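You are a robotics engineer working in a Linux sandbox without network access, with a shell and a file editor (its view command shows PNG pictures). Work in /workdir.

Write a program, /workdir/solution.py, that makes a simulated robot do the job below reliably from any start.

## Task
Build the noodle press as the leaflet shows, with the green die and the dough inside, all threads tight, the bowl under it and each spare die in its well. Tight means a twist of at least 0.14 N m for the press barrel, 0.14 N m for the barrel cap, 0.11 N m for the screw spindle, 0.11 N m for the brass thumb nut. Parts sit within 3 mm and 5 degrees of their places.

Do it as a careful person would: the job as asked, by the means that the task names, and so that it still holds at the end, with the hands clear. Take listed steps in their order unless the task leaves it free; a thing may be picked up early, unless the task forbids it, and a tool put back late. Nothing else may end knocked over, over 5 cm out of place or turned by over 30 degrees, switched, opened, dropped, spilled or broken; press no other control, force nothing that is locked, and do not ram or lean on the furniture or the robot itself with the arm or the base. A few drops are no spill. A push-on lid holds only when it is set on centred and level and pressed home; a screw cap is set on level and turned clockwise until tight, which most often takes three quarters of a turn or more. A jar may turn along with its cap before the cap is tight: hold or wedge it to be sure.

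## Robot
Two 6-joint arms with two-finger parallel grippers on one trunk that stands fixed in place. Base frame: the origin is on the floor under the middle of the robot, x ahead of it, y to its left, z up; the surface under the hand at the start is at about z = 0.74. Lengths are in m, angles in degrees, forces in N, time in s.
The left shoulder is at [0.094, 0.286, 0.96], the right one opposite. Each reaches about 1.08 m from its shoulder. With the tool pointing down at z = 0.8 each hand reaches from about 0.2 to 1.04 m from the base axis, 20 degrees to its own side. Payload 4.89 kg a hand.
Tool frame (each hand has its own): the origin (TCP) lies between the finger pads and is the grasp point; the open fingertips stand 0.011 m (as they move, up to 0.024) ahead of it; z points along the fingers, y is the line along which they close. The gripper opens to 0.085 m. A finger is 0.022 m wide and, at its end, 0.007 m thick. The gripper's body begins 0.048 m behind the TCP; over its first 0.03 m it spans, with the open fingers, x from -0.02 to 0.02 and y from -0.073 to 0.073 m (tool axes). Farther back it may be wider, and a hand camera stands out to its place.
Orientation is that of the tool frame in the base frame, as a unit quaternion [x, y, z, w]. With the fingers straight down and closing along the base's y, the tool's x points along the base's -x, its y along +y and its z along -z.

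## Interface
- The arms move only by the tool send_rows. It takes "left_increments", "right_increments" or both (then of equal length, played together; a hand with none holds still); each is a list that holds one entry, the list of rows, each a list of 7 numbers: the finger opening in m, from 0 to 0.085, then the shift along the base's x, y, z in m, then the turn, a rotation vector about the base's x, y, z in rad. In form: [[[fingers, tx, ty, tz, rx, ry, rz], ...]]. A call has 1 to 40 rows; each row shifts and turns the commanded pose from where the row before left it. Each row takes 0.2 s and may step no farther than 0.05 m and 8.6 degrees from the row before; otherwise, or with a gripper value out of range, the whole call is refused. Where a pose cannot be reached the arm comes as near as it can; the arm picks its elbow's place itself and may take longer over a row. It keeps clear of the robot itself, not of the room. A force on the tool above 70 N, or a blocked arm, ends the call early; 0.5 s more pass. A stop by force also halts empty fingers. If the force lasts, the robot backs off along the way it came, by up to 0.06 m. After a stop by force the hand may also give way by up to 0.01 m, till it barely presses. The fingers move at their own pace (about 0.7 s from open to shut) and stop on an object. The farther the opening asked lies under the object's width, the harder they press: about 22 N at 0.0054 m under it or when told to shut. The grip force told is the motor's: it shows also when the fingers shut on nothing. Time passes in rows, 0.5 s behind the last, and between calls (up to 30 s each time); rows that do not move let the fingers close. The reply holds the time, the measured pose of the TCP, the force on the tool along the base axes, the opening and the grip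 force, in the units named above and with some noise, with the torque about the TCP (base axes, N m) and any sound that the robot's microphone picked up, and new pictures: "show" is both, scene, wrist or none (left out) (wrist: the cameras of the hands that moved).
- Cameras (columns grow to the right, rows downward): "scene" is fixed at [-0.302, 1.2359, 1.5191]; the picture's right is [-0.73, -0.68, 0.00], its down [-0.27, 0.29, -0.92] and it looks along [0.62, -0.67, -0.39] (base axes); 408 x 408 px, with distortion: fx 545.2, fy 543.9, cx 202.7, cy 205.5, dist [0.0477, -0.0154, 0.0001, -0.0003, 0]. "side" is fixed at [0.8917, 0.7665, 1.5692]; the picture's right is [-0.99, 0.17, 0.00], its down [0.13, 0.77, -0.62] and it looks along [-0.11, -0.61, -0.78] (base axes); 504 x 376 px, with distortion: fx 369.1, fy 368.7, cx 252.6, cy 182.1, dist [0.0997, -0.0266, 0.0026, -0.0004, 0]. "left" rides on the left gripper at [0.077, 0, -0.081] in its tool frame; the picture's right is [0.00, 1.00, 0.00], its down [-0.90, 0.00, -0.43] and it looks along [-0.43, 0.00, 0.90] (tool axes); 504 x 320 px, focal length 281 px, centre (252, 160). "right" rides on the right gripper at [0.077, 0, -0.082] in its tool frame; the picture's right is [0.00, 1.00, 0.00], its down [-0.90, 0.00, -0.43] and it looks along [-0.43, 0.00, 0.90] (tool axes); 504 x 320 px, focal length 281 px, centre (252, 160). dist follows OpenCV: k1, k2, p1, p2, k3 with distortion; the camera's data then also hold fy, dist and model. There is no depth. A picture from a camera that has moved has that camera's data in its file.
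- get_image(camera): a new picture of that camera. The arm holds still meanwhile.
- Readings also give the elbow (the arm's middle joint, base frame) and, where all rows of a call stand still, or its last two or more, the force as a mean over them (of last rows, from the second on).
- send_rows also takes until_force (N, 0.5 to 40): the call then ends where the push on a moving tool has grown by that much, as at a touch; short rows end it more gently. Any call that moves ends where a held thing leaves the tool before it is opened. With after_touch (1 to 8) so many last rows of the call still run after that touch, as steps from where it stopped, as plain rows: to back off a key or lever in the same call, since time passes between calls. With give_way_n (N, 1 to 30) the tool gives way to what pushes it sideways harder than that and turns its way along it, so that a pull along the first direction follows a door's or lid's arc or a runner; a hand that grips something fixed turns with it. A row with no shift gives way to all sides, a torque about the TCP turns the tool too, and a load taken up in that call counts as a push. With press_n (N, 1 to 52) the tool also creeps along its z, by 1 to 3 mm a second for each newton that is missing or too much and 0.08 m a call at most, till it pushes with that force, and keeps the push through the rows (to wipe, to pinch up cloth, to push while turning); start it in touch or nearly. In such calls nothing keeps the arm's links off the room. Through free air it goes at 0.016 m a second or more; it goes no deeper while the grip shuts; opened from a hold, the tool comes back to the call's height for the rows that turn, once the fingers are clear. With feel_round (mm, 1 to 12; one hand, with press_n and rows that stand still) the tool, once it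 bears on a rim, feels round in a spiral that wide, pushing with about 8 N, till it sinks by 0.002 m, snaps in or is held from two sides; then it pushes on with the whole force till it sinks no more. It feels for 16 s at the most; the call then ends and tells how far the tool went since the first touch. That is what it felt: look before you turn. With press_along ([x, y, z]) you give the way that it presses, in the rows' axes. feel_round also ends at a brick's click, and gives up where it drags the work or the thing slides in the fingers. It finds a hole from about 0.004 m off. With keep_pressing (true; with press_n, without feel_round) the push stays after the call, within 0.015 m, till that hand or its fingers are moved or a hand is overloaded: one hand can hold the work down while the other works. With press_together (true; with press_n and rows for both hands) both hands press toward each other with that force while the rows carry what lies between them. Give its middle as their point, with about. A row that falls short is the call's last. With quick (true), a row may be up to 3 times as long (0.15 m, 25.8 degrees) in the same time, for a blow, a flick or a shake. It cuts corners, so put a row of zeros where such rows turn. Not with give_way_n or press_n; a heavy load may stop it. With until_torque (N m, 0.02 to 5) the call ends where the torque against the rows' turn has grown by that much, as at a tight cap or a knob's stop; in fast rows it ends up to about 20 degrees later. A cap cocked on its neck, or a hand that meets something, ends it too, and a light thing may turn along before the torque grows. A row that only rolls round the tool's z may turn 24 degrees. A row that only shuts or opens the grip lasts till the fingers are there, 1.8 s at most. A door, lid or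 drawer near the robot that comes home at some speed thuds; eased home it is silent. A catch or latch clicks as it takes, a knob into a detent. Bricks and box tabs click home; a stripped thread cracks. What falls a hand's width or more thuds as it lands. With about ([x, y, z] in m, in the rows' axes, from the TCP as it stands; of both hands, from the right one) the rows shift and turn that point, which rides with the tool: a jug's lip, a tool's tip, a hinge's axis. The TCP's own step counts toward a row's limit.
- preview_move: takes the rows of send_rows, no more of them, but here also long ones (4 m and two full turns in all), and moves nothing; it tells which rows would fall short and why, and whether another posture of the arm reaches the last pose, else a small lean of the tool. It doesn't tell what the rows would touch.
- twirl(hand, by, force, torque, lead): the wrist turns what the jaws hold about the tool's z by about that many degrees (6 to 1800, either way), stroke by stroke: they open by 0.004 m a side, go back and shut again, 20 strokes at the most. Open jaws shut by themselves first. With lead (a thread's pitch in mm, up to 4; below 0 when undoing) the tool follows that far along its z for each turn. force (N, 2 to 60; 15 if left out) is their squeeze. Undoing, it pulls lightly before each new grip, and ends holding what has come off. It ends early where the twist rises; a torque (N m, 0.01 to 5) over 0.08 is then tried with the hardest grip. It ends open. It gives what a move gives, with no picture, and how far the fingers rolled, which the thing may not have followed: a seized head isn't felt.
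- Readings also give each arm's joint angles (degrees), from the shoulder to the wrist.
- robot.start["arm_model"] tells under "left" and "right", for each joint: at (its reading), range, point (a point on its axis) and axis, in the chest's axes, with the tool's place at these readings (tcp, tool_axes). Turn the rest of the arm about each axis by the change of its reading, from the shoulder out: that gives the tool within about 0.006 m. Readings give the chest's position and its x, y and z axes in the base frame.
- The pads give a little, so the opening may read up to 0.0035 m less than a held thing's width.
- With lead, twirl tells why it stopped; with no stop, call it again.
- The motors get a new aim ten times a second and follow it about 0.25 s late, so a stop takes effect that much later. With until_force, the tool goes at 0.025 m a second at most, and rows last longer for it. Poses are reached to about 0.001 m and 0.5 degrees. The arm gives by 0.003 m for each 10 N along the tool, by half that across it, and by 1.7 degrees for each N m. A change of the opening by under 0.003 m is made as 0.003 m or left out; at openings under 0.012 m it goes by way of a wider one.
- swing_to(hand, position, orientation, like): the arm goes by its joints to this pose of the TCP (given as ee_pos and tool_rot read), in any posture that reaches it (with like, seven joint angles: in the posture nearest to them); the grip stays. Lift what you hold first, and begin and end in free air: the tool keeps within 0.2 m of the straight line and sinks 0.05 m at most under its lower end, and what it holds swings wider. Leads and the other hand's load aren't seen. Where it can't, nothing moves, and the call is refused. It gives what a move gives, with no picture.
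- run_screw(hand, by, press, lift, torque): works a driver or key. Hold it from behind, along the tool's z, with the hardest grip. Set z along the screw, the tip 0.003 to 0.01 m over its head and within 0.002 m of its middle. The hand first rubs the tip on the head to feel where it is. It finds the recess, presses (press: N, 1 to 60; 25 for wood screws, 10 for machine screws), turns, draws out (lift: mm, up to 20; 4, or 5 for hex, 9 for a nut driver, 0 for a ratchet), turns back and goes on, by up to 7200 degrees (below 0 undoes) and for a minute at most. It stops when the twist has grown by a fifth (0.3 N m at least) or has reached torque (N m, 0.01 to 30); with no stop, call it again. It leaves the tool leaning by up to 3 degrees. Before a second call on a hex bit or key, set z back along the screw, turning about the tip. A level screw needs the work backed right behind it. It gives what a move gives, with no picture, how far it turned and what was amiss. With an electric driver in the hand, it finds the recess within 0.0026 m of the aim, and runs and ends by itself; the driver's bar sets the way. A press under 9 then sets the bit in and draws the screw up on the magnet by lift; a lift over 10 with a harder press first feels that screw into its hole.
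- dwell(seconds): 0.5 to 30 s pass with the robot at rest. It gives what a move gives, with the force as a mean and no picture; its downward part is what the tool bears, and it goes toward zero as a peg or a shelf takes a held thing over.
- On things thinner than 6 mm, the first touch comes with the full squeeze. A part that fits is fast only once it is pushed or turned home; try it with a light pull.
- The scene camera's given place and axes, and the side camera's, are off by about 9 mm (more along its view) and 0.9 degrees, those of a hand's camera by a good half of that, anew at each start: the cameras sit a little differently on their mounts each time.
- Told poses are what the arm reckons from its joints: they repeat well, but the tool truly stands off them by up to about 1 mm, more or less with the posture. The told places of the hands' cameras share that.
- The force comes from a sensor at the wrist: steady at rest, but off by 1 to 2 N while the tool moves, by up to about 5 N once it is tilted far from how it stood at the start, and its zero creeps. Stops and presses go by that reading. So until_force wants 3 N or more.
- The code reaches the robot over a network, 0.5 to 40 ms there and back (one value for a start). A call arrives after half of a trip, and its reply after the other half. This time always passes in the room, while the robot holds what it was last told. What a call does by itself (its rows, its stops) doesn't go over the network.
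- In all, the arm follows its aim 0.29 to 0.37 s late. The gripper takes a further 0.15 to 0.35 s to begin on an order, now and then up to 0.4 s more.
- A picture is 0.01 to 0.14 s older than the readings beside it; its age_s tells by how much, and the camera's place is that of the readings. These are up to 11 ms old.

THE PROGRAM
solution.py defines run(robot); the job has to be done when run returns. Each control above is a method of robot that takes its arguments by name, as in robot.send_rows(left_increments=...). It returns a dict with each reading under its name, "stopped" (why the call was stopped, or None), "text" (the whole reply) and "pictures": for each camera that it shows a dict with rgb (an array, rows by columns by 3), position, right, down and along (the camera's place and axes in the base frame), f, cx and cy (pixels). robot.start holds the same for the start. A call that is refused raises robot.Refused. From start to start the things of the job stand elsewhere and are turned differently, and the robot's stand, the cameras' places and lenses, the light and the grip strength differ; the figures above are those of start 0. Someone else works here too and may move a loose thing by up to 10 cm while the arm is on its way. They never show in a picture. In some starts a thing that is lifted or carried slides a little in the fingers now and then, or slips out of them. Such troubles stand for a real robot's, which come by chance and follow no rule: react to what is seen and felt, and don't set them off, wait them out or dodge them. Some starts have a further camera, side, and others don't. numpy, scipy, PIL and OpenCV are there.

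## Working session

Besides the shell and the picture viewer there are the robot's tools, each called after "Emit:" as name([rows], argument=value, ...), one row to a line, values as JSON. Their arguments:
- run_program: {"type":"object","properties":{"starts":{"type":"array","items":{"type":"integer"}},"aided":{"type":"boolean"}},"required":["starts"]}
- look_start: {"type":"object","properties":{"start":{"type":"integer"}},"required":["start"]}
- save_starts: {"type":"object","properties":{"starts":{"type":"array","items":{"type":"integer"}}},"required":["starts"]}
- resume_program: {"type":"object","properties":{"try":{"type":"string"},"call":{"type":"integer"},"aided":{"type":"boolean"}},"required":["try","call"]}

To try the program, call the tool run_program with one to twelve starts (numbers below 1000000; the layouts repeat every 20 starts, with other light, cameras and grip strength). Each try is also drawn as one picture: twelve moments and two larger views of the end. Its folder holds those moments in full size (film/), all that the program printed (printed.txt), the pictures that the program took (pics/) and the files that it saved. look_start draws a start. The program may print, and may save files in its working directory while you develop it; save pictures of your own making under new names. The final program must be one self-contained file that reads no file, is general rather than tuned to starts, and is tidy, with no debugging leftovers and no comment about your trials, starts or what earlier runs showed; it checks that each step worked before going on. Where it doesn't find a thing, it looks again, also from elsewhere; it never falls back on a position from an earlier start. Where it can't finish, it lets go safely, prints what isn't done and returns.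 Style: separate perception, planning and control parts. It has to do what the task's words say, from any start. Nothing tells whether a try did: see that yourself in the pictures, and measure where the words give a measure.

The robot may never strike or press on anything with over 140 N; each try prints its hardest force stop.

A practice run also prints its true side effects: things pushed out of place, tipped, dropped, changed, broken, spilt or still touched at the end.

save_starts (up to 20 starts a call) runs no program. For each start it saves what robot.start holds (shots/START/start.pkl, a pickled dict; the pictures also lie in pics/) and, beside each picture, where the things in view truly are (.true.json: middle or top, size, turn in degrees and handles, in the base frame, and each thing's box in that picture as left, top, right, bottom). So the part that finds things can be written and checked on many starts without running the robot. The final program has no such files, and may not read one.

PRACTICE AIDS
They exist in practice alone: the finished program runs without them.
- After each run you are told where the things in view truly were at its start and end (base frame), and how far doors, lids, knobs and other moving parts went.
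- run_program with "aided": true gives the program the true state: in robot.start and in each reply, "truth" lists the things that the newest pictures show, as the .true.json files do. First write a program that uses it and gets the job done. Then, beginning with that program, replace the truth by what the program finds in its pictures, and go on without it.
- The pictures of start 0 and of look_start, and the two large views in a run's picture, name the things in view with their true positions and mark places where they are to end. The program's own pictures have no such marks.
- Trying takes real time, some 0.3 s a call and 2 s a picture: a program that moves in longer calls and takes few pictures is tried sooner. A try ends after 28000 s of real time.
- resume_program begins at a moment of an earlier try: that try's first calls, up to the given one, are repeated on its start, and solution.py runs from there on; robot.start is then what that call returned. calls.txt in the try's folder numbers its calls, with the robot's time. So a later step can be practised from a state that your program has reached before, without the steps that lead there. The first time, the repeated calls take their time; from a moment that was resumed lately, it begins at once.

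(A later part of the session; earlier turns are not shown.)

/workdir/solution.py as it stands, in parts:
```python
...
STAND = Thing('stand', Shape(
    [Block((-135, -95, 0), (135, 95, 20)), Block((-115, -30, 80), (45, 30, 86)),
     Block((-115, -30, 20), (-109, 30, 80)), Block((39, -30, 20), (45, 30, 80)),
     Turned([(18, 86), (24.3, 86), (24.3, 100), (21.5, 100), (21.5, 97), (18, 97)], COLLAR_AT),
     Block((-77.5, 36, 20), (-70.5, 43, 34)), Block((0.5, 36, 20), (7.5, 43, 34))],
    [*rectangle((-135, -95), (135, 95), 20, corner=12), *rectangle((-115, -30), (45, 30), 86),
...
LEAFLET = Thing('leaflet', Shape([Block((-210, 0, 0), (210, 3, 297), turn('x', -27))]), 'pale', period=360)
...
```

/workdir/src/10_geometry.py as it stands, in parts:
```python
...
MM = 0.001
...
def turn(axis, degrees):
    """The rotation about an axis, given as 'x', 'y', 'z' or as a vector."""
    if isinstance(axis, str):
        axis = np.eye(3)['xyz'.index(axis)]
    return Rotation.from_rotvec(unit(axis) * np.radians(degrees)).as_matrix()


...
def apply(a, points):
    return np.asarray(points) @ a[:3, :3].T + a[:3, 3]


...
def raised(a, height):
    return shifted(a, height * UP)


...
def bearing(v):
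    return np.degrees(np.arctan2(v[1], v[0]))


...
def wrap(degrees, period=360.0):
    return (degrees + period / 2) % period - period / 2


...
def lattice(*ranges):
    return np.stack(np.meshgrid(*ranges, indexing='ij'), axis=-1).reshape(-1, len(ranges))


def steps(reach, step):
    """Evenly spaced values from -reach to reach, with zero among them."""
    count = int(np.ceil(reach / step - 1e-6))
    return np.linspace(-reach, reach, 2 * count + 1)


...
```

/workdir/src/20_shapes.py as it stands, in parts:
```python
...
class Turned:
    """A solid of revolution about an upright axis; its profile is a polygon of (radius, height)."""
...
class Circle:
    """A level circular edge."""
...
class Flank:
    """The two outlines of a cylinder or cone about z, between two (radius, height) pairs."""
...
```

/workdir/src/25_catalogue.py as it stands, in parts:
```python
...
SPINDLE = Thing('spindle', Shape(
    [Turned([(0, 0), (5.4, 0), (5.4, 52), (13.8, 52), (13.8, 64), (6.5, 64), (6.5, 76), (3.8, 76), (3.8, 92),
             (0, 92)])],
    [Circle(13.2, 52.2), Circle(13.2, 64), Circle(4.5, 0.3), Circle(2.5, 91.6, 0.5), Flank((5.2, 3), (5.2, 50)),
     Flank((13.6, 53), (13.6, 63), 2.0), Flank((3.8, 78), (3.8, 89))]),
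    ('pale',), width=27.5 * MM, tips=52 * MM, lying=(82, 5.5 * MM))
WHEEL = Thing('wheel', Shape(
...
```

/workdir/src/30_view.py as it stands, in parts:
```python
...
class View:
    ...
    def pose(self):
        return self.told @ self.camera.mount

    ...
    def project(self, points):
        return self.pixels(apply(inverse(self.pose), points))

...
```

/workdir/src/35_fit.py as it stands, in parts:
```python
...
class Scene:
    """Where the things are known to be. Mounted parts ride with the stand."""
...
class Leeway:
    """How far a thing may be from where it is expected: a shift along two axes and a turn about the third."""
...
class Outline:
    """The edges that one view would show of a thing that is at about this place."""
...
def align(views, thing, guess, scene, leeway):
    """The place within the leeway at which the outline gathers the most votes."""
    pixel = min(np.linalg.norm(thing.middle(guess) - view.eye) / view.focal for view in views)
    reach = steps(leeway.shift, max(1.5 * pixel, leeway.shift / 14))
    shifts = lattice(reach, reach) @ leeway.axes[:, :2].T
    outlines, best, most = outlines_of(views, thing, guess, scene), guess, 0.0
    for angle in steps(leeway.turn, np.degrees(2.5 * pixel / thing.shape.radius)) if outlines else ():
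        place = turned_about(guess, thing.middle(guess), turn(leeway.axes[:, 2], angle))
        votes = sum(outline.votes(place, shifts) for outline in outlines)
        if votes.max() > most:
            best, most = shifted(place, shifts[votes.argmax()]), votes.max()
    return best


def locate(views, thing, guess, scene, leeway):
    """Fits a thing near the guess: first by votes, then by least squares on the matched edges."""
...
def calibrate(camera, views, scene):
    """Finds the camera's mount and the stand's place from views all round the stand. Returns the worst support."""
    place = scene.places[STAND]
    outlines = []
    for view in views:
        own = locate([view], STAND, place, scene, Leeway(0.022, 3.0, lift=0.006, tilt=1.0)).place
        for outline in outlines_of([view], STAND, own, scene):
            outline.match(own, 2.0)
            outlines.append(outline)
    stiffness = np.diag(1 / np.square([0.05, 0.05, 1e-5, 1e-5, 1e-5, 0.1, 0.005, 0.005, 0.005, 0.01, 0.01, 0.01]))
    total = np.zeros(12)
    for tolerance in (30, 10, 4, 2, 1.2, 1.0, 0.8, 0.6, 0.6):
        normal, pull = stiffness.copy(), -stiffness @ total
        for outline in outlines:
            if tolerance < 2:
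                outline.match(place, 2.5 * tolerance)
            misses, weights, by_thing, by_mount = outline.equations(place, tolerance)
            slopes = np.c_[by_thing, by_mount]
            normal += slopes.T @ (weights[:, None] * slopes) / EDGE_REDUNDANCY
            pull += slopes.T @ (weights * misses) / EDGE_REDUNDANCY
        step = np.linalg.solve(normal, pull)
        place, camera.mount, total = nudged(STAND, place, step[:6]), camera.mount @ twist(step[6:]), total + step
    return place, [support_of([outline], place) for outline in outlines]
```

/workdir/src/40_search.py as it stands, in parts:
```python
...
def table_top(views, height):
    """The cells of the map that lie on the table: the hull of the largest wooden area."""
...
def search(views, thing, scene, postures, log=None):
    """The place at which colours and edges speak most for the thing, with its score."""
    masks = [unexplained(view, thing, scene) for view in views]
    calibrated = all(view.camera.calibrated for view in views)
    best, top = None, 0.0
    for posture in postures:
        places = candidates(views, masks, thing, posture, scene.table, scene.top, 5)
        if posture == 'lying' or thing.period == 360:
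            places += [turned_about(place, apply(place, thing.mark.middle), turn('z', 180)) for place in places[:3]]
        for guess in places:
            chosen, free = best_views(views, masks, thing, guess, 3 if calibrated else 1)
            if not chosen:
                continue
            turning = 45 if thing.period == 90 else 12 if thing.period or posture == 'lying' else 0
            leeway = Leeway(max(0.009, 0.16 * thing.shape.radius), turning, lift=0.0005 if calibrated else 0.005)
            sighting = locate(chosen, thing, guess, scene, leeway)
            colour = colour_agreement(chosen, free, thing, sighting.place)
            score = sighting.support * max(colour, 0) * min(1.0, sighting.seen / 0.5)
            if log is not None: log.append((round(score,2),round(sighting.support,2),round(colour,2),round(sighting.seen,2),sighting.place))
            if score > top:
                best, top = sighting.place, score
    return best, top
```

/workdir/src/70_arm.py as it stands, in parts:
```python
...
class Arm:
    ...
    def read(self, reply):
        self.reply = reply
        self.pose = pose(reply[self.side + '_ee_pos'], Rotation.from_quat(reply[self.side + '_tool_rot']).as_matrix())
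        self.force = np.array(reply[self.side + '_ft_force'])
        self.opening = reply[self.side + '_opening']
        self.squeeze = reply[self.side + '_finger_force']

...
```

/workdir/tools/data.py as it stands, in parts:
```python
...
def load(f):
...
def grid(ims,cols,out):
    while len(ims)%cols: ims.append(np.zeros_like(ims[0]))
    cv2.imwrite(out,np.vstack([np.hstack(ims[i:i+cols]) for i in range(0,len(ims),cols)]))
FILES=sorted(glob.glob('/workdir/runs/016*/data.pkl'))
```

```bash
cd /workdir && cat src/50_kinematics.py src/70_arm.py dev/exp.py dev/collect.py tools/percept.py tools/data.py tools/lf.py tools/mont.py build.py tools/lib.py
```

```text
# ----------------------------------------------------------------------------
# Planning: what an arm can reach
# ----------------------------------------------------------------------------
class Kinematics:
    """Closed-form inverse kinematics of one arm, elbow up, from the model that the robot gives."""
    STRAIGHTEST_ELBOW = 9.0
    ROLL_LIMIT = 168.0

    def __init__(self, model, chest):
        points = np.array(model['point']) + chest
        self.base = np.array([*points[0, :2], points[1, 2]])
        across = unit(model['axis'][1])
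        in_plane = points - np.outer(points @ across, across)
        self.upper_arm = np.linalg.norm(in_plane[3] - in_plane[1])
        self.forearm = np.linalg.norm(in_plane[4] - in_plane[3])
        self.wrist = abs((points[6] - points[4]) @ unit(model['axis'][5]))
        self.hand = abs((np.array(model['tcp']) + chest - points[5]) @ unit(model['axis'][6]))
        self.offset = (points[6] - self.base) @ across
        self.ranges = np.array(model['range'])

    def solve(self, tools):
        """For tool poses (n, 4, 4): whether each is reached, the last joint's roll, and the arm's skeleton."""
        fingers = tools[:, :3, 2]
        wrist = tools[:, :3, 3] - self.hand * fingers
        spoke = (wrist - self.base)[:, :2]
        span = np.maximum(np.linalg.norm(spoke, axis=1), abs(self.offset) + 0.01)
        azimuth = np.arctan2(spoke[:, 1], spoke[:, 0]) - np.arcsin(self.offset / span)
        outward = np.c_[np.cos(azimuth), np.sin(azimuth), np.zeros(len(tools))]
        across = np.cross(UP, outward)
        link = unit(np.cross(fingers, across))
        knuckle = wrist - self.wrist * link
        reach, rise = np.sum((knuckle - self.base) * outward, axis=1), knuckle[:, 2] - self.base[2]
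        a, b = self.upper_arm, self.forearm
        bend = np.arccos(np.clip((reach ** 2 + rise ** 2 - a * a - b * b) / (2 * a * b), -1, 1))
        shoulder = np.arctan2(reach, rise) - np.arctan2(b * np.sin(bend), a + b * np.cos(bend))
        pitch = np.degrees(shoulder + bend - np.arctan2(np.sum(link * outward, axis=1), link[:, 2])) + 90
        roll = np.degrees(np.arctan2(np.sum(tools[:, :3, 1] * -link, axis=1), np.sum(tools[:, :3, 0] * -link, axis=1)))
        reached = ((np.degrees(bend) > self.STRAIGHTEST_ELBOW) & (np.degrees(bend) < self.ranges[3, 1] - 6)
                   & (pitch > self.ranges[4, 0] + 8) & (pitch < self.ranges[4, 1] - 8) & (reach > 0.08)
                   & (np.abs(roll) < self.ROLL_LIMIT) & (np.abs(np.sum(fingers * across, axis=1)) < 0.9))
        elbow = self.base + a * (np.sin(shoulder)[:, None] * outward + np.cos(shoulder)[:, None] * UP)
        side = np.sign(self.offset) * across
        skeleton = [elbow, knuckle - self.offset * across - 0.015 * side, knuckle + 0.015 * side,
                    wrist + 0.015 * link, wrist + 0.13 * fingers]
        return reached, roll, np.stack(skeleton, axis=1)

    def reaches(self, *tools):
        return bool(self.solve(np.array(tools))[0].all())

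    def roll(self, tool):
        return float(self.solve(tool[None])[1][0])

    def outward(self, point):
        """The bearing of the arm's plane when the tool stands upright at point."""
        spoke = (point - self.base)[:2]
        return bearing(spoke) - np.degrees(np.arcsin(self.offset / max(np.linalg.norm(spoke), 0.2)))


# ----------------------------------------------------------------------------
# Control: one arm and its hand
# ----------------------------------------------------------------------------
class Arm:
    """Sends rows to one arm and keeps its commanded pose, which every row builds on."""
    ROWS_PER_CALL = 40

    def __init__(self, robot, side):
        self.robot, self.side = robot, side
        self.camera = Camera()
        self.read(robot.start)
        self.aim = self.pose.copy()
        self.jaws = min(self.opening, FULLY_OPEN)

    def read(self, reply):
        self.reply = reply
        self.pose = pose(reply[self.side + '_ee_pos'], Rotation.from_quat(reply[self.side + '_tool_rot']).as_matrix())
        self.force = np.array(reply[self.side + '_ft_force'])
        self.opening = reply[self.side + '_opening']
        self.squeeze = reply[self.side + '_finger_force']

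    def send(self, poses, **options):
        """Runs through the poses, one row each. Returns why the robot stopped early, or None."""
        for first in range(0, len(poses), self.ROWS_PER_CALL):
            rows = []
            for target in poses[first:first + self.ROWS_PER_CALL]:
                step = [*(target[:3, 3] - self.aim[:3, 3]), *rotation_between(self.aim, target)]
                rows.append([float(value) for value in (self.jaws, *step)])
                self.aim = target
            self.read(self.robot.send_rows(**{self.side + '_increments': [rows]}, **options))
            if self.reply['stopped'] or options:
                self.aim = self.pose.copy()
            if self.reply['stopped']:
                return self.reply['stopped']
        return None

    def picture(self):
        return View(self.robot.get_image(camera=self.side)['pictures'][self.side], self.camera, self.pose, self.opening)


import pickle
Z=.74
class X:
    def __init__(s,robot):
        s.robot=robot
        s.arms={k:Arm(robot,k) for k in('left','right')}
        m=robot.start.get('arm_model') or pickle.load(open('/workdir/shots/10/start.pkl','rb'))['arm_model']
        s.kin={k:Kinematics(m[k],np.array([0,0,.96])) for k in s.arms}
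    def go(s,k,T,step=.04,**o):
        a=s.arms[k];A=a.aim;kin=s.kin[k]
        if not kin.reaches(T): print('no reach',k,T[:3,3],kin.roll(T))
        def dec(T):
            z=T[:3,2]; ax=np.cross(-UP,z); sw=unit(ax)*np.radians(angle_between(-UP,z))
            y=bearing(-(Rotation.from_rotvec(-sw).as_matrix()@T[:3,0])); o=kin.outward(T[:3,3]); return np.r_[T[:3,3],sw,o+wrap(y-o)]
        p,q=dec(A),dec(T); n=int(max(np.linalg.norm((p-q)[:3])/step,(np.degrees(np.linalg.norm((p-q)[3:6]))+abs(p[6]-q[6]))/8))+1
        P=[p+(q-p)*t for t in list(np.arange(1,n+1)/n)+([] if o else [1])]
        r=a.send([pose(v[:3],Rotation.from_rotvec(v[3:6]).as_matrix()@tool_axes(v[6])) for v in P],**o)
        if r and not o: print('STOP',r)
        return r
    def over(s,k,T,z):
        a=s.arms[k]
        s.go(k,raised(a.aim,max(0,z-a.aim[2,3]))); s.go(k,raised(T,max(0,z-T[2,3]))); s.go(k,T)
    def jaws(s,k,w):
        a=s.arms[k]; a.jaws=w; a.send([a.aim]*4)
    def truth(s,k,name):
        r=s.robot.get_image(camera=k)
        for t in r['truth']:
            if name in t['name']: print('   truth',t['name'],t['centre'],t['yaw'],t['tilt']); return t
        print('   not seen',name)
    def say(s,k,tag):
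        a=s.arms[k]; print(tag,np.round(a.pose[:3,3]*1e3-[0,0,740],1),'F',np.round(a.force,1),'M',np.round(a.reply[k+'_torque'],3),'open',a.opening,a.squeeze,a.reply['stopped'])
    def down(s,k,d,f=3):
        a=s.arms[k]; return s.go(k,raised(a.aim,-d),step=.002,until_force=f)
    def text(s,r): print('   |',' | '.join(l for l in r['text'].split('\n') if not l.startswith(('left_','right_','chest','clock','truth')))[:700])
    def twirl(s,k,**o):
        a=s.arms[k]; r=s.robot.twirl(hand=k,**o); a.read(r); a.aim=a.pose.copy(); a.jaws=min(a.opening,.085); s.say(k,'twirl'); s.text(r); print([q for q in r if not q.startswith(('left','right'))])
    def pick(s,k,thing,xy,yaw,z=Z,shut=0,pre=.012):
        T=pose([*xy,z+thing.tips+fingertip_reach(thing.width)],tool_axes(yaw))
        s.arms[k].jaws=min(.085,thing.width+pre)
        s.over(k,raised(T,.06),1.0); s.go(k,T); s.jaws(k,shut); s.say(k,'grip '+thing.name)
    def upright(s,k,thing,T,station,alpha,dst,back=.012,pre=.02,flip=False):
        ax=T[:3,2]; b=bearing(ax); tilt=angle_between(ax,UP)
        Rg=tool_axes(b+180,tilt-alpha) if not flip else tool_axes(b,-(tilt-alpha))
        G=pose(apply(T,[0,0,station])-Rg[:,2]*back,Rg)
        s.arms[k].jaws=min(.085,thing.width+pre)
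        s.over(k,shifted(G,-.06*Rg[:,2]),1.0); s.go(k,G); s.jaws(k,0); s.say(k,'grip '+thing.name)
        side=np.cross(UP,heading(b)); Tl=pose(T[:3,3],turn(side,tilt))
        return inverse(Tl)@G
def run(robot):
    x=X(robot); out=[]
    def shot(s,tag):
        a=x.arms[s]; r=robot.get_image(camera=s); out.append((tag,s,r['pictures'][s],a.pose,a.opening,r['truth']))
    def go(s,T):
        if not x.kin[s].reaches(T): print('no reach',s,np.round(T[:3,3],2)); return False
        x.go(s,T); return True
    st=[t for t in robot.start['truth'] if 'stand' in t['name']][0]; lf=None
    c=apply(pose([*st['centre'][:2],.74],turn('z',st['yaw'])),[-.02,0,.1])
    x.over('right',pose([.35,-.55,1.04],tool_axes(0)),1.04)
    for s,g in(('left',1),('right',-1)):
        for X_,y,yaw,lean in[(.42,.12,0,-15),(.42,.41,0,-15),(.68,.41,0,-15),(.68,.13,0,-15),(.90,.12,160,-22),(.90,.39,160,-22)]:
            R=tool_axes(x.kin[s].outward(np.array([X_-.1,y*g,1]))+yaw*g if yaw else 0,lean)
            if go(s,pose(np.array([X_,y*g,1.15])-R@CAMERA_AT,R)): shot(s,'survey')
        for o in out:
            for t in o[5]:
                if t['name']=='leaflet': lf=t
        b=x.kin[s].base; d=(c-b)*[1,1,0]; at=c-unit(d)*max(0,np.linalg.norm(d)-.85)+.06*UP; o=x.kin[s].outward(at)
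        go(s,pose(at+.14*UP,tool_axes(o+135*g)))
        for yaw,lean,sh,up in[(135,-20,-.05,.05),(135,0,0,0),(45,0,0,0),(0,20,-.08,.02),(-45,0,0,0),(-90,0,-.07,.06),(-135,0,0,0)]:
            if go(s,pose(at+unit(d)*sh+up*UP,tool_axes(o+yaw*g,lean))): shot(s,'calib')
        go(s,pose([.6,.2*g,1.0],tool_axes(0)))
        if s=='right' and lf:
            R=tool_axes(lf['yaw']+90,30); go(s,pose(np.array(lf['centre'])-heading(lf['yaw']+90)*.27+.14*UP-R@CAMERA_AT,R)); shot(s,'leaflet')
        go(s,pose([.35,.55*g,1.04],tool_axes(0)))
    pickle.dump((out,robot.start['truth'],robot.start['arm_model']),open('data.pkl','wb'))
exec(open('/workdir/tools/data.py').read())
def err(thing,place,T):
    t=T[thing]; c=apply(place,[0,0,thing.height/2]) if thing is not LEAFLET else apply(place,[0,.0965,.133])
    e=(c-t['centre'])*1e3
    return f"({e[0]:.1f},{e[1]:.1f},{e[2]:.1f}"+(f",{wrap(bearing(place[:3,0])-t['yaw'],thing.period):.1f}°)" if thing.period else ')')
import pickle
for f in [FILES[int(a)] for a in sys.argv[1:]] or FILES:
    t0=time.time(); V,cams,T=load(f); scene=Scene(.74); views=V['survey','left']+V['survey','right']; line=f[-17:-9]; scene.top=table_top(views,.74)
    for th in(STAND,LEAFLET):
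        log=[]; p,s=search(views,th,scene,['upright'],log=log); log.sort(key=lambda l:-l[0])
        if p is not None: scene.put(th,raised(p,.74-p[2,3])); line+=f' {th.name} {err(th,p,T)} {[l[:3] for l in log[:2]]}'.replace('np.float64','')
        else: line+=' NO '+th.name
    print(line,round(time.time()-t0,1))
    for s in cams:
        p,sup=calibrate(cams[s],V['calib',s],scene); cams[s].calibrated=True; scene.put(STAND,raised(p,.74-p[2,3]))
        print('   ',s,err(STAND,p,T),np.round(sup,2),cams[s].mount[:3,3]*1e3,np.degrees(rotation_between(np.eye(4),cams[s].mount)))
    line=''
    for th in (LEAFLET,)+LOOSE_THINGS:
        log=[]; p,s=search(views,th,scene,['lying' if th in(BARREL,SPINDLE) else 'upright'],log=log); log.sort(key=lambda l:-l[0])
        if p is None: line+=' NO '+th.name; continue
        scene.put(th,p); other=[l for l in log if np.linalg.norm(l[4][:3,3]-p[:3,3])>.01]
        line+=f' | {th.name[:6]} {err(th,p,T) if th in T else ""} {log[0][1]}*{log[0][2]} {other[0][0] if other else "-"}'
    print('   ',line,round(time.time()-t0,1))
    pickle.dump(({s:cams[s].mount for s in cams},{t.name:p for t,p in scene.places.items()}),open(f[:-8]+'fit.pkl','wb'))
exec(open('/workdir/tools/lib.py').read())
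NAMES={'noodle press stand':STAND,'enamel bowl':BOWL,'green noodle die':GREEN_DIE,'white noodle die':WHITE_DIE,'orange noodle die':ORANGE_DIE,'blue noodle die':BLUE_DIE,'rice dough':DOUGH,'brass piston':PISTON,'red hand wheel':WHEEL,'press barrel':BARREL,'barrel cap':CAP,'screw spindle':SPINDLE,'brass thumb nut':NUT,'green saucer':SAUCER,'spindle holder':HOLDER,'leaflet':LEAFLET}
def load(f):
    out,truth,model=pickle.load(open(f,'rb')); cams={s:Camera() for s in('left','right')}
    V={(t,s):[View(o[2],cams[s],o[3],o[4]) for o in out if o[0]==t and o[1]==s] for t in('survey','calib','leaflet') for s in cams}
    for s in cams: cams[s].learn_wood(V['survey',s])
    T={NAMES[t['name']]:t for t in truth}
    for o in out:
        if len(o)>5:
            for t in o[5]: T.setdefault(NAMES[t['name']],t)
    return V,cams,T
def grid(ims,cols,out):
    while len(ims)%cols: ims.append(np.zeros_like(ims[0]))
    cv2.imwrite(out,np.vstack([np.hstack(ims[i:i+cols]) for i in range(0,len(ims),cols)]))
FILES=sorted(glob.glob('/workdir/runs/016*/data.pkl'))
exec(open('/workdir/tools/data.py').read())
ims=[]
for i in (0,1,3,4,8):
    f=FILES[i]; V,cams,T=load(f); scene=Scene(.74); views=V['survey','left']+V['survey','right']
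    masks=[v.free for v in views]
    c,seen=colour_map(views,masks,('wood',),.74)
    im=cv2.cvtColor((c*255).astype(np.uint8),cv2.COLOR_GRAY2BGR); im[~seen]=(120,0,0)
    t=T[LEAFLET]; P=pose([*t['centre'][:2],.74],turn('z',t['yaw']))@pose([0,-.0965,0])
    q=((apply(P,np.array([[-.21,0,0],[.21,0,0],[.21,.193,0],[-.21,.193,0]]))[:,:2]-MAP_CORNER)/MAP_CELL).astype(np.int32)
    cv2.polylines(im,[q],True,(0,0,255),1); ims.append(im)
    if i==3:
        o=[]
        for v in V['survey','right'][2:]+V['survey','left'][3:5]:
            w=v.image[...,::-1].astype(np.uint8).copy()
            for u in v.project(apply(P,np.vstack([e.points for e in LEAFLET.shape.edges]))): cv2.circle(w,tuple(np.round(u).astype(int)),1,(0,255,0),-1)
            o.append(w[::-1,::-1])
        grid(o,3,'view/b.png')
grid(ims,5,'view/a.png')
import cv2,numpy as np,sys
def mont(files,out,cols=3,scale=1.3,rot=True,crop=None,label=True):
    ims=[]
    for f in files:
        im=cv2.imread(f)
        if crop: im=im[crop[1]:crop[3],crop[0]:crop[2]]
        if rot: im=im[::-1,::-1]
        im=cv2.resize(im,None,fx=scale,fy=scale,interpolation=cv2.INTER_CUBIC)
        if label: cv2.putText(im,f.split('/')[-1][:-4],(4,im.shape[0]-6),0,.55,(255,0,255),2)
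        ims.append(im)
    H=max(i.shape[0] for i in ims);W=max(i.shape[1] for i in ims)
    ims=[cv2.copyMakeBorder(i,0,H-i.shape[0],0,W-i.shape[1],0) for i in ims]
    while len(ims)%cols: ims.append(np.zeros_like(ims[0]))
    cv2.imwrite(out,np.vstack([np.hstack(ims[i:i+cols]) for i in range(0,len(ims),cols)]))
import sys,glob
s=''.join(open(f).read() for f in sorted(glob.glob('/workdir/src/*.py')))
for f in sys.argv[1:]: s+='\n\n'+open(f).read()
open('/workdir/solution.py','w').write(s.rstrip()+'\n')
compile(s,'solution.py','exec')
import glob,pickle,sys,time,json
for _f in sorted(glob.glob('/workdir/src/*.py')): exec(compile(open(_f).read(),_f,'exec'))
np.set_printoptions(precision=3,suppress=True,linewidth=200)
```

```bash
cd /workdir && for i in 1 2 3 4 5 6 7 8; do echo "# e$i"; cat dev/e$i.py; done; ls runs; ls view | head -50
```

```text
# e1
def run(robot):
    x=X(robot); R,L='right','left'
    x.over(L,pose([.35,.55,1.04],tool_axes(0)),1.04)
    ST=pose([.694,.009,Z],turn('z',-98))
    def at(xy,z): return apply(ST,[xy[0]*MM,xy[1]*MM,z*MM])
    h=GREEN_DIE.tips+fingertip_reach(.042)
    for die,xy,dst,off in[(ORANGE_DIE,(.678,-.322),at((98,0),20),0),(BLUE_DIE,(.405,-.068),at((98,60),20),.002),(WHITE_DIE,(.538,-.059),at((98,-60),20),.003),(GREEN_DIE,(.34,-.28),at((-35,0),100),.0015)]:
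        x.over(R,pose([*xy,.9],tool_axes(0)),1.0); t=x.truth(R,die.name.split()[0]+' noodle'); 
        x.pick(R,die,t['centre'][:2],0)
        x.over(R,pose(dst+[off,0,h+.008],tool_axes(82 if die is ORANGE_DIE or 1 else 0)),.92); x.truth(R,'stand')
        x.down(R,.02); x.say(R,'touch'); print('  bottom',round((x.arms[R].pose[2,3]-h-Z)*1e3,1))
        a=x.arms[R]; a.send([a.aim]*3,press_n=8,feel_round=4); x.say(R,'felt'); x.text(a.reply); print('  bottom',round((x.arms[R].pose[2,3]-h-Z)*1e3,1))
        x.jaws(R,.05); x.go(R,raised(a.aim,.05)); x.truth(R,die.name.split()[0]+' noodle'); print('  want',dst)
    x.truth(R,'stand')
# e2
def lying(c,yaw,tilt,h): R=turn('z',yaw)@turn('y',tilt); return pose(np.array(c)-R[:,2]*h/2,R)
def run(robot):
    x=X(robot); R,L='right','left'
    x.over(R,pose([.35,-.55,1.04],tool_axes(0)),1.04)
    C=np.array([.698,.0422,Z])
    a=x.arms[L]
    grip=x.upright(L,BARREL,lying((.613,.25,.767),17,97,.092),.05,50,None,flip=True)
    x.go(L,raised(a.aim,.1)); x.truth(L,'press barrel')
    x.over(L,pose([.58,.25,Z+.008])@grip,.95); x.truth(L,'press barrel')
    x.down(L,.015); x.say(L,'touch'); x.jaws(L,.07); x.go(L,shifted(a.aim,-.07*a.aim[:3,2])); t=x.truth(L,'press barrel')
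    x.pick(L,BARREL,t['centre'][:2],-30); h=BARREL.tips+fingertip_reach(.044)
    x.over(L,pose(C+[0,0,.115+h],tool_axes(-30)),.99); x.truth(L,'press barrel')
    x.down(L,.035); x.say(L,'touch'); print('  bottom',round((a.pose[2,3]-h-Z)*1e3,1)); x.truth(L,'press barrel')
    for i in range(3):
        x.twirl(L,by=720,force=20,torque=.2,lead=3); x.truth(L,'press barrel'); x.truth(L,'stand')
        if 'twist' in a.reply['text']: break
# e3
def run(robot):
    x=X(robot); R,L='right','left'
    C=np.array([.698,.0425,Z])
    a=x.arms[L]
    x.go(L,raised(a.aim,.08))
    x.over(L,pose([.64,.42,.93],tool_axes(0)),1.0); t=x.truth(L,'dough')
    x.pick(L,DOUGH,t['centre'][:2],-30,shut=.0335); h=DOUGH.tips+fingertip_reach(.034)
    a.send([a.aim]*3); x.say(L,'held')
    x.over(L,pose(C+[0,0,.19+h],tool_axes(-30)),1.0); x.truth(L,'dough'); x.say(L,'carried')
    x.down(L,.033); x.say(L,'touch'); print('  bottom',round((a.pose[2,3]-h-Z)*1e3,1))
    x.jaws(L,.045); x.text(a.reply); x.go(L,raised(a.aim,.05)); x.truth(L,'dough')
    x.pick(L,PISTON,(.508,.132),-30); h=PISTON.tips+fingertip_reach(.014)
    x.over(L,pose(C+[0,0,.19+h],tool_axes(-30)),1.0); x.truth(L,'piston')
    r=x.down(L,.024); x.say(L,'touch'); print('  bottom',round((a.pose[2,3]-h-Z)*1e3,1))
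    if r: a.send([a.aim]*3,press_n=5,feel_round=3); x.say(L,'felt'); x.text(a.reply); print('  bottom',round((a.pose[2,3]-h-Z)*1e3,1))
    x.jaws(L,.02); x.text(a.reply); x.go(L,raised(a.aim,.05)); x.truth(L,'piston');x.truth(L,'dough')
    x.pick(L,CAP,(.728,.215),-30); h=CAP.tips+fingertip_reach(.058)
    x.over(L,pose(C+[0,0,.19+h],tool_axes(-30)),1.0); x.truth(L,'barrel cap')
    r=x.down(L,.024); x.say(L,'touch'); print('  bottom',round((a.pose[2,3]-h-Z)*1e3,1))
    for i in range(3):
        x.twirl(L,by=1080,force=20,torque=.2,lead=3); x.truth(L,'barrel cap'); x.truth(L,'press barrel'); x.truth(L,'stand')
        if 'twist' in a.reply['text']: break
# e4
def run(robot):
    x=X(robot); R,L='right','left'
    a=x.arms[L]
    x.go(L,raised(a.aim,.08)); x.over(L,pose([.35,.55,1.04],tool_axes(0)),1.04)
    Rm=tool_axes(0,-25.5)
    x.over(R,pose(np.array([.518,.017,.95])-Rm@CAMERA_AT,Rm),1.04); x.truth(R,'screw spindle')
# e5
def lying(c,yaw,tilt,h): R=turn('z',yaw)@turn('y',tilt); return pose(np.array(c)-R[:,2]*h/2,R)
def run(robot):
    x=X(robot); R,L='right','left'
    C=np.array([.698,.0428,Z])
    a=x.arms[R]
    grip=x.upright(R,SPINDLE,lying((.518,.017,.7525),-76.7,82,.092),.058,42,None,back=.016,pre=.012,flip=True)
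    x.go(R,raised(a.aim,.1)); x.truth(R,'screw spindle')
    x.over(R,pose([.535,-.19,Z+.038],turn('z',-20))@grip,.95); x.truth(R,'screw spindle')
    z0=a.pose[2,3]
    r=x.down(R,.04); x.say(R,'touch'); print(' tip',(a.pose[2,3]-z0)*1e3+38)
    if (a.pose[2,3]-z0)*1e3+38>25:
        a.send([a.aim]*3,press_n=5,feel_round=3,press_along=[0,0,-1]); x.say(R,'felt'); x.text(a.reply); print(' tip',(a.pose[2,3]-z0)*1e3+38)
    x.jaws(R,.05); x.go(R,shifted(a.aim,-.07*a.aim[:3,2])); t=x.truth(R,'screw spindle')
    zb=t['centre'][2]-.046
    x.pick(R,SPINDLE,t['centre'][:2],20,z=zb); h=SPINDLE.tips+fingertip_reach(.028)
    x.go(R,raised(a.aim,.05),step=.01); x.truth(R,'screw spindle')
    x.over(R,pose(C+[0,0,.205+h],tool_axes(20)),1.04); x.truth(R,'screw spindle')
    r=x.down(R,.024); x.say(R,'touch'); print('  bottom',round((a.pose[2,3]-h-Z)*1e3,1))
    for i in range(3):
        x.twirl(R,by=1080,force=20,torque=.16,lead=3); x.truth(R,'screw spindle'); x.truth(R,'barrel cap'); x.truth(R,'piston')
        if 'twist' in a.reply['text']: break
# e6
def run(robot):
    x=X(robot); R,L='right','left'
    C=np.array([.698,.0428,Z])
    a=x.arms[R]
    x.go(R,raised(a.aim,.05))
    for yaw in (0,60):
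        x.go(R,pose(C+[0,0,.31],tool_axes(yaw))); x.truth(R,'screw spindle')
    x.over(R,pose([.531,-.412,.9],tool_axes(0)),1.05); t=x.truth(R,'wheel')
    x.pick(R,WHEEL,t['centre'][:2],104-135,pre=.011); h=WHEEL.tips+fingertip_reach(.032)
    x.go(R,raised(a.aim,.05)); x.truth(R,'wheel')
    x.over(R,pose(C+[0,0,.281+h],tool_axes(97-45-20)),1.05); x.truth(R,'wheel')
    r=x.down(R,.04); x.say(R,'touch'); print('  bottom',round((a.pose[2,3]-h-Z)*1e3,1)); x.truth(R,'wheel')
    for i in range(8):
        T=a.aim; a.send([pose(T[:3,3],turn('z',k*2.5)@T[:3,:3]) for k in (1,2)],press_n=3); x.say(R,'turned'); print('  bottom',round((a.pose[2,3]-h-Z)*1e3,1),bearing(-a.pose[:3,0]))
        if a.pose[2,3]-h-Z<.254: break
    r=x.down(R,.02); x.say(R,'touch'); print('  bottom',round((a.pose[2,3]-h-Z)*1e3,1)); x.truth(R,'wheel');x.truth(R,'screw spindle')
    x.jaws(R,.043); x.go(R,raised(a.aim,.05)); x.truth(R,'wheel')
    x.over(R,pose([.409,.071,.9],tool_axes(0)),1.05); t=x.truth(R,'nut')
    x.pick(R,NUT,t['centre'][:2],30); h=NUT.tips+fingertip_reach(.026)
    x.over(R,pose(C+[0,0,.281+h],tool_axes(30)),1.05); x.truth(R,'nut')
    r=x.down(R,.024); x.say(R,'touch'); print('  bottom',round((a.pose[2,3]-h-Z)*1e3,1))
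    for i in range(3):
        x.twirl(R,by=1080,force=20,torque=.16,lead=3); x.truth(R,'nut'); x.truth(R,'wheel')
        if 'twist' in a.reply['text']: break
    x.go(R,raised(a.aim,.04)); x.truth(R,'nut')
# e7
def run(robot):
    x=X(robot); R,L='right','left'
    C=np.array([.698,.0428,Z])
    a=x.arms[R]
    h=NUT.tips+fingertip_reach(.026)
    x.go(R,pose(C+[0,0,.31+h],tool_axes(120))); x.go(R,pose(C+[0,0,.26+h],tool_axes(120))); x.jaws(R,0)
    for i in range(30):
        T=a.aim; T=pose(T[:3,3],turn('z',-4)@T[:3,:3]); a.send([T,T,T,T]); 
        r=robot.get_image(camera='scene'); d={t['name'][-5:]:t['yaw'] for t in r['truth']}
        print(i*4+4,round(bearing(-a.pose[:3,0]),1),a.reply['right_torque'][2],[d.get(k) for k in('b nut','wheel','l cap','arrel','stand')],[l for l in a.reply['text'].split('\n') if 'sound' in l or 'heard' in l or 'crack' in l])
# e8
def run(robot):
    x=X(robot); R,L='right','left'
    x.over(R,pose([.35,-.55,1.04],tool_axes(0)),1.04)
    ST=pose([.693,.008,Z],turn('z',-98.6)); a=x.arms[L]
    # grip in the bowl frame, wall at -y
    slope=9.5; Rg=turn('x',slope)@tool_axes(0); tip=np.array([0,-.052,.028]); G=pose(tip-Rg[:,2]*fingertip_reach(.003),Rg)
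    B=pose([.448,.287,Z],turn('z',-98.6)); a.jaws=.02
    x.over(L,shifted(B@G,-.05*(B@G)[:3,2]),1.0); x.go(L,B@G); x.jaws(L,0); x.say(L,'grip'); x.truth(L,'bowl')
    x.go(L,raised(a.aim,.1)); x.truth(L,'bowl')
    x.over(L,ST@pose([-.035,-.1,.027])@G,.95); x.truth(L,'bowl')
    x.go(L,ST@pose([-.035,-.025,.027])@G,step=.01); x.say(L,'in'); x.truth(L,'bowl')
    x.down(L,.015); x.say(L,'touch'); x.jaws(L,.014); x.go(L,shifted(a.aim,-.06*a.aim[:3,2])); x.truth(L,'bowl'); x.truth(L,'stand')
    a.jaws=.06; P=lambda y,z=.048: ST@pose([-.035,y-.0577,z+fingertip_reach(.06)],tool_axes(90))
    x.go(L,raised(P(-.035),.06)); x.go(L,P(-.035)); x.truth(L,'bowl')
    for y in(-.01,0): x.go(L,P(y),step=.003); x.say(L,'pushed'); t=x.truth(L,'bowl'); print(apply(inverse(ST),t['centre'])*1e3)
    x.go(L,P(.01),step=.001,until_force=3); x.say(L,'pushed'); t=x.truth(L,'bowl'); print(apply(inverse(ST),t['centre'])*1e3,apply(inverse(ST),a.pose[:3,3])*1e3); x.truth(L,'stand')
    x.go(L,P(-.01)); x.go(L,raised(P(-.01),.08)); t=x.truth(L,'bowl');print(apply(inverse(ST),t['centre'])*1e3); x.truth(L,'green noodle')
002_start1
003_start10
004_start10
005_start10
006_start10
007_start20
007_start22
007_start27
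007_start32
007_start34
007_start38
008_start10
009_start10
010_start10
011_start10
012_start10
013_start10
014_start10
015_start10
016_start100
016_start101
016_start102
016_start103
016_start104
016_start105
016_start106
016_start107
016_start108
016_start109
a.png
b.png
c.png
leaf_00.png
leaf_01.png
leaf_02.png
leaf_10.png
leaf_11.png
leaf_12.png
leaf_20.png
leaf_21.png
leaf_22.png
leaf_all.png
m_scene0.png
m_scene1.png
```

View /workdir/start0/pics/000_side.png

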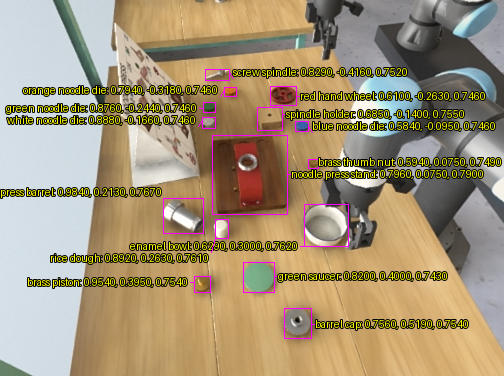

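```bash
cd /workdir && python3 tools/percept.py 3 5 6 2>&1 | cut -c1-900
```

```text
start103 stand (1.5,-2.2,-7.1,-0.2°) [((0.6), (0.65), 0.92), ((0.28), (0.31), 0.9)] leaflet (83.2,81.8,-0.0,-99.9°) [((0.08), (0.45), 0.18), ((0.08), (0.4), 0.23)] 5.0
    left (-1.3,-0.1,0.0,0.1°) [0.75 0.7  0.79 0.74 0.74 0.67 0.73] [ 3.405 -0.519 -3.038] [ 0.527 -0.062  0.023]
    right (-0.5,0.5,-0.0,0.1°) [0.86 0.82 0.85 0.82 0.83 0.84 0.79] [  0.346   1.765 -10.093] [ 0.276  0.085 -0.031]
     | leafle (-28.8,14.5,-0.0,172.1°) 0.47*0.26 0.03 | bowl (-0.9,-0.2,0.5) 0.73*0.96 0.11 | wheel (-0.1,0.1,0.1,-0.2°) 0.79*0.95 0.09 | saucer (-0.3,0.2,0.3) 0.77*0.95 - | barrel (-0.9,-1.4,0.7) 0.61*0.85 0.17 | cap (0.2,0.2,-0.0) 0.77*0.86 0.23 | green  (-1.2,0.2,0.1) 0.83*0.94 - | orange (0.1,-0.0,0.2) 0.81*0.73 - | blue d (0.5,-0.5,0.1) 0.89*0.92 - | white  (0.2,0.5,0.0) 0.86*0.98 0.19 | dough (-0.0,-0.3,0.1) 0.76*0.91 0.12 | spindl (1.4,-1.2,0.1) 0.55*0.87 0.21 | piston (0.1,0.5,0.0) 0.57*0.84 0.27 | thumb  (-0.9,0.1,0.1) 0.76*0.93 - | spindl (-0.0,0.4,0.1,0.1°) 0.92*0.65 0.37 15.8
start105 stand (-3.2,0.7,14.5,-0.2°) [((0.76), (0.82), 0.93), ((0.22), (0.53), 0.42)] leaflet (-848.3,188.7,-0.0,-179.1°) [((0.53), (0.91), 0.69), ((0.48), (0.87), 0.62)] 4.9
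    left (1.3,-3.6,-0.0,-0.7°) [0.33 0.32 0.33 0.37 0.29 0.37 0.32] [ 1.535 -0.638  5.684] [-0.193 -0.249  0.406]
    right (0.4,0.1,0.0,-0.0°) [0.84 0.78 0.82 0.78 0.82 0.82 0.79] [-1.463 -4.95  -1.834] [-0.042  0.075  0.108]
     | leafle (-859.4,240.6,-0.0,-179.5°) 0.61*0.44 0.27 | bowl (1.5,0.4,0.7) 0.58*0.7 0.08 | wheel (1.3,-0.9,0.6,0.3°) 0.7*0.9 0.08 | saucer (-0.4,0.2,0.2) 0.68*0.92 0.1 | barrel (-0.5,2.6,0.3) 0.58*0.64 0.17 | cap (4.5,1.8,0.6) 0.54*0.77 0.21 | green  (0.5,-0.1,0.0) 0.8*0.96 - | orange (1.5,-0.4,-0.1) 0.81*0.97 - | blue d (2.1,0.1,-0.1) 0.88*0.95 - | white  (1.6,-0.1,-0.0) 0.86*0.98 0.17 | dough (1.8,-0.7,0.2) 0.71*0.83 0.14 | spindl (184.3,7.9,-0.1) 0.41*0.22 0.04 | piston (-1.0,1.2,0.1) 0.5*0.87 0.19 | thumb  (1.4,-0.7,0.0) 0.73*0.93 0.38 | spindl (1.2,-0.1,0.1,-0.0°) 0.91*0.85 0.32 14.8
start106 stand (5.2,-3.8,10.1,-0.1°) [((0.69), (0.79), 0.88), ((0.18), (0.54), 0.34)] leaflet (55.8,12.5,0.5,-4.1°) [((0.09), (0.53), 0.17), ((0.04), (0.3), 0.12)] 4.7
    left (-0.0,0.1,0.0,-0.4°) [0.85 0.74 0.8  0.82 0.82 0.8  0.83] [-1.827 -0.263 -7.717] [-0.252  0.155  0.437]
    right (-0.2,-2.9,0.0,-1.6°) [0.5  0.43 0.38 0.49 0.31 0.45 0.38] [ 4.911 -2.032  5.018] [ 0.901 -0.417  1.082]
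     | leafle (-34.0,89.4,-0.0,176.1°) 0.61*0.22 0.02 | bowl (-0.2,-0.0,0.2) 0.68*0.95 0.01 | wheel (-1.1,-0.8,-0.2,-0.4°) 0.57*0.66 0.06 | saucer (1.0,0.0,0.3) 0.78*0.94 0.18 | barrel (-1.1,0.4,0.0) 0.63*0.72 0.22 | cap (0.3,0.2,-0.1) 0.64*0.78 0.02 NO green die | orange (-2.8,3.0,-0.1) 0.52*0.86 - | blue d (2.3,-0.3,-0.1) 0.74*0.9 - | white  (-1.5,0.5,-0.0) 0.53*0.83 0.16 | dough (1.9,-0.6,-0.1) 0.63*0.88 0.1 | spindl (1.9,0.3,-0.2) 0.51*0.8 0.09 | piston (0.0,0.3,0.0) 0.77*0.91 0.2 | thumb  (-0.5,-0.3,-0.0) 0.57*0.81 - | spindl (534.2,614.2,-0.0,11.9°) 0.43*0.89 0.37 14.3
```

```bash
cd /workdir && cat > tools/calib_dbg.py <<'EOF'
exec(open('/workdir/tools/data.py').read())
def draw(v,thing,place,scene):
    w=v.image[...,::-1].astype(np.uint8).copy()
    o=Outline(v,thing,place,scene)
    for u in v.project(apply(place,o.points)): cv2.circle(w,tuple(np.round(u).astype(int)),1,(0,255,0),-1)
    return w[::-1,::-1]
ims=[]
for i,s in((5,'left'),(6,'right')):
    V,cams,T=load(FILES[i]); scene=Scene(.74); t=T[STAND]
    views=V['survey','left']+V['survey','right']; scene.top=table_top(views,.74)
    p,sc=search(views,STAND,scene,['upright']); place=raised(p,.74-p[2,3]); scene.put(STAND,place)
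    for v in V['calib',s]:
        g=locate([v],STAND,place,scene,Leeway(0.022,3.0,lift=.006,tilt=1.)); print(i,round(g.support,2),(g.place[:3,3]-[*t['centre'][:2],.74])*1e3,round(wrap(bearing(g.place[:3,0])-t['yaw']),1))
        ims.append(draw(v,STAND,g.place,scene))
grid(ims[:3]+ims[7:10],3,'view/a.png')
EOF
python3 tools/calib_dbg.py
```

```text
5 0.39 [ 0.882 -6.302  1.056] 0.1
5 0.36 [ 2.403 -5.319  0.753] 0.1
5 0.38 [ 3.407 -6.382  0.293] -0.7
5 0.41 [-2.268 -5.439  1.27 ] -0.6
5 0.38 [ 3.8   -5.434  0.468] -0.3
5 0.38 [ 0.611 -1.364  2.135] 0.2
5 0.3 [-3.6   -0.527 -0.219] 0.4
6 0.54 [-3.744 -2.22   6.016] 0.1
6 0.4 [ -9.561 -12.257   0.111] -0.4
6 0.32 [ 2.654  1.129 -0.448] -0.5
6 0.41 [ 9.178 -4.817  0.889] -1.5
6 0.4 [ 3.804 -0.865  0.903] 0.2
6 0.49 [0.783 2.202 1.075] 0.1
6 0.37 [-7.738 -0.571  0.453] 1.0
```

View /workdir/view/a.png

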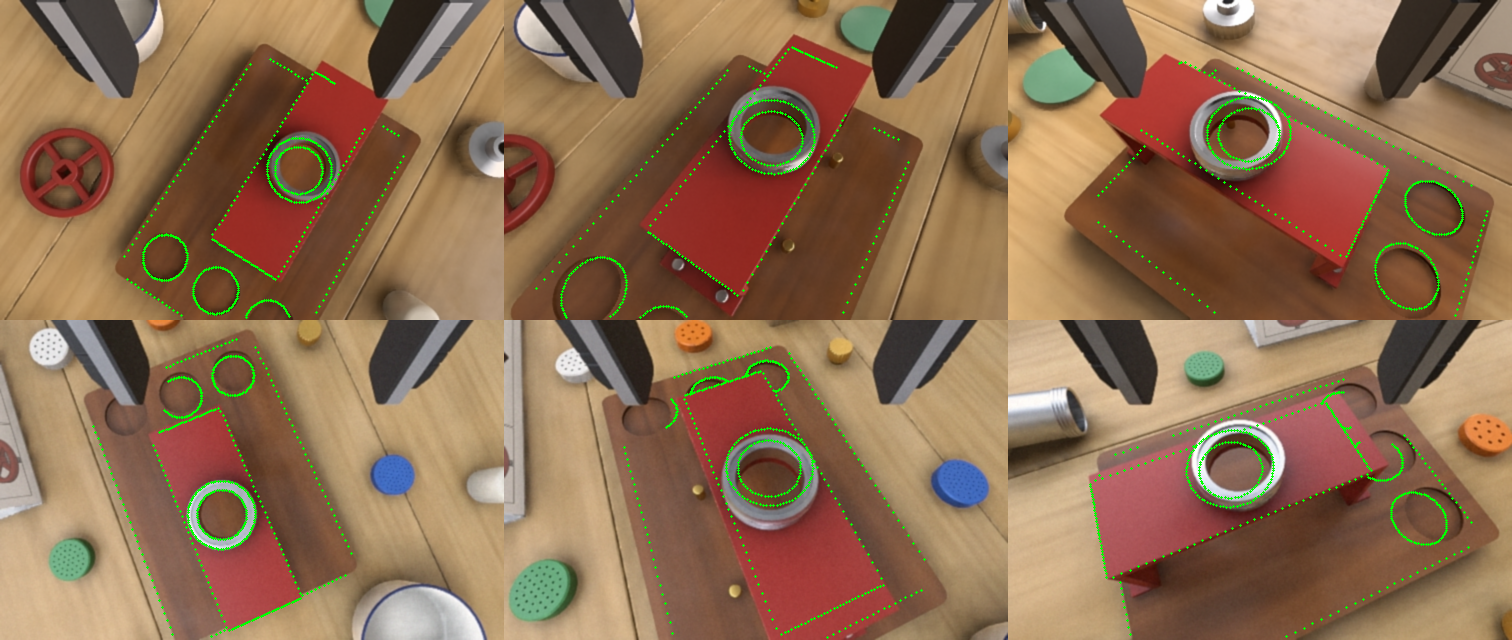

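```bash
cd /workdir && python3 - <<'EOF'
s=open('src/35_fit.py').read()
s=s.replace("""    shifts = lattice(reach, reach) @ leeway.axes[:, :2].T
""","""    lifts = steps(leeway.lift, 4 * MM) if leeway.lift > 2 * MM else [0.0]
    shifts = lattice(reach, reach, lifts) @ leeway.axes.T
""")
s=s.replace("Leeway(0.022, 3.0, lift=0.006, tilt=1.0)","Leeway(0.024, 2.5, lift=0.020, tilt=1.0)")
open('src/35_fit.py','w').write(s)
s=open('src/40_search.py').read()
s=s.replace("lift=0.0005 if calibrated else 0.005","lift=0.0005 if calibrated else 0.012")
open('src/40_search.py','w').write(s)
s=open('src/25_catalogue.py').read()
s=s.replace("""    [Turned([(0, 0), (5.4, 0), (5.4, 52), (13.8, 52), (13.8, 64), (6.5, 64), (6.5, 76), (3.8, 76), (3.8, 92),
             (0, 92)])],
    [Circle(13.2, 52.2), Circle(13.2, 64), Circle(4.5, 0.3), Circle(2.5, 91.6, 0.5), Flank((5.2, 3), (5.2, 50)),
     Flank((13.6, 53), (13.6, 63), 2.0), Flank((3.8, 78), (3.8, 89))]),
    ('pale',), width=27.5 * MM, tips=52 * MM""","""    [Turned([(0, 0), (5.4, 0), (5.4, 54), (13.8, 54), (13.8, 66.5), (6.5, 66.5), (6.5, 78), (3.8, 78), (3.8, 92),
             (0, 92)])],
    [Circle(13.2, 54.2), Circle(13.2, 66.4), Circle(4.5, 0.3), Circle(2.5, 91.6, 0.5), Flank((5.2, 3), (5.2, 52)),
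     Flank((13.6, 55), (13.6, 65.5), 2.0), Flank((3.8, 80), (3.8, 90))]),
    ('pale',), width=27.5 * MM, tips=53 * MM""")
open('src/25_catalogue.py','w').write(s)
EOF
python3 tools/percept.py 5 6 2>&1 | cut -c1-900
```

```text
start105 stand (-3.3,0.7,14.8,-0.2°) [((0.76), (0.82), 0.93), ((0.23), (0.31), 0.73)] leaflet (-847.5,25.3,2.7,-178.9°) [((0.55), (0.89), 0.69), ((0.47), (0.87), 0.6)] 12.0
    left (0.2,0.6,0.0,-0.2°) [0.81 0.73 0.8  0.77 0.82 0.8  0.79] [ 1.05  -0.036 15.226] [-0.128 -0.198  0.094]
    right (0.4,0.1,0.0,-0.0°) [0.84 0.78 0.82 0.78 0.82 0.81 0.79] [-1.462 -4.948 -1.835] [-0.042  0.075  0.11 ]
     | leafle (-853.9,203.5,0.0,-179.2°) 0.79*0.65 0.41 | bowl (0.7,0.7,0.4) 0.72*0.91 0.09 | wheel (1.0,-0.4,0.1,0.3°) 0.77*0.94 0.08 | saucer (1.4,1.0,0.2) 0.79*0.97 0.14 | barrel (0.4,1.4,-0.1) 0.62*0.77 0.12 | cap (1.5,0.3,-0.3) 0.73*0.87 0.21 | green  (0.3,-0.1,0.0) 0.79*0.96 - | orange (1.6,-0.4,-0.1) 0.81*0.97 - | blue d (2.1,0.1,-0.1) 0.88*0.95 - | white  (1.6,-0.1,-0.0) 0.87*0.98 0.17 | dough (1.4,0.5,-0.3) 0.82*0.88 0.14 | spindl (0.7,0.7,-0.4) 0.56*0.85 0.04 | piston (0.7,1.6,-0.1) 0.65*0.91 0.19 | thumb  (1.4,-0.7,0.0) 0.73*0.93 0.38 | spindl (1.2,-0.1,0.0,-0.0°) 0.91*0.85 0.31 27.2
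start106 stand (5.2,-3.9,10.3,-0.1°) [((0.69), (0.79), 0.87), ((0.19), (0.55), 0.34)] leaflet (-56.2,-105.5,-12.0,177.6°) [((0.02), (0.29), 0.08), ((0.02), (0.24), 0.08)] 10.8
    left (0.0,0.1,0.0,-0.4°) [0.85 0.77 0.82 0.82 0.81 0.81 0.85] [-1.858 -0.721 -7.847] [-0.343  0.169  0.398]
    right (0.1,-0.4,-0.0,-0.2°) [0.8  0.79 0.84 0.81 0.8  0.83 0.8 ] [ 2.515 -5.185  9.599] [ 0.295  0.169 -0.09 ]
     | leafle (-30.7,91.6,-0.0,175.3°) 0.47*0.3 0.09 | bowl (0.1,0.0,0.2) 0.69*0.95 0.03 | wheel (0.8,0.5,-0.1,0.1°) 0.75*0.93 0.06 | saucer (1.3,0.1,0.3) 0.77*0.94 0.19 | barrel (-1.0,0.4,0.1) 0.63*0.72 0.23 | cap (0.4,0.6,0.4) 0.76*0.86 0.31 | green  (0.6,0.5,-0.1) 0.84*0.98 - | orange (0.6,-0.5,0.2) 0.79*0.96 - | blue d (1.2,0.5,0.1) 0.89*0.92 - | white  (0.8,-0.4,-0.1) 0.77*0.98 0.19 | dough (0.8,0.1,0.1) 0.8*0.91 0.1 | spindl (0.8,0.2,-0.2) 0.58*0.81 0.22 | piston (0.2,0.3,0.0) 0.79*0.91 0.19 | thumb  (0.4,0.2,0.1) 0.73*0.84 - | spindl (0.6,-0.3,0.0,0.2°) 0.81*0.79 0.38 24.2
```

```bash
cd /workdir && cat > tools/lf.py <<'EOF'
exec(open('/workdir/tools/data.py').read())
o=[]
for i in map(int,sys.argv[1:]):
    f=FILES[i]; V,cams,T=load(f); m,pl=pickle.load(open(f[:-8]+'fit.pkl','rb'))
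    for s in cams: cams[s].mount=m[s]
    t=T[LEAFLET]; P=pose([*t['centre'][:2],.74],turn('z',t['yaw']))@pose([0,-.0965,0])
    for v in V['survey','right'][2:]:
        w=v.image[...,::-1].astype(np.uint8).copy()
        for u in v.project(apply(P,np.vstack([e.points for e in LEAFLET.shape.edges]))): cv2.circle(w,tuple(np.round(u).astype(int)),1,(0,255,0),-1)
        o.append(w[::-1,::-1])
grid(o,4,'view/b.png')
EOF
python3 tools/lf.py 3 5 6
```

```text
(no output)
```

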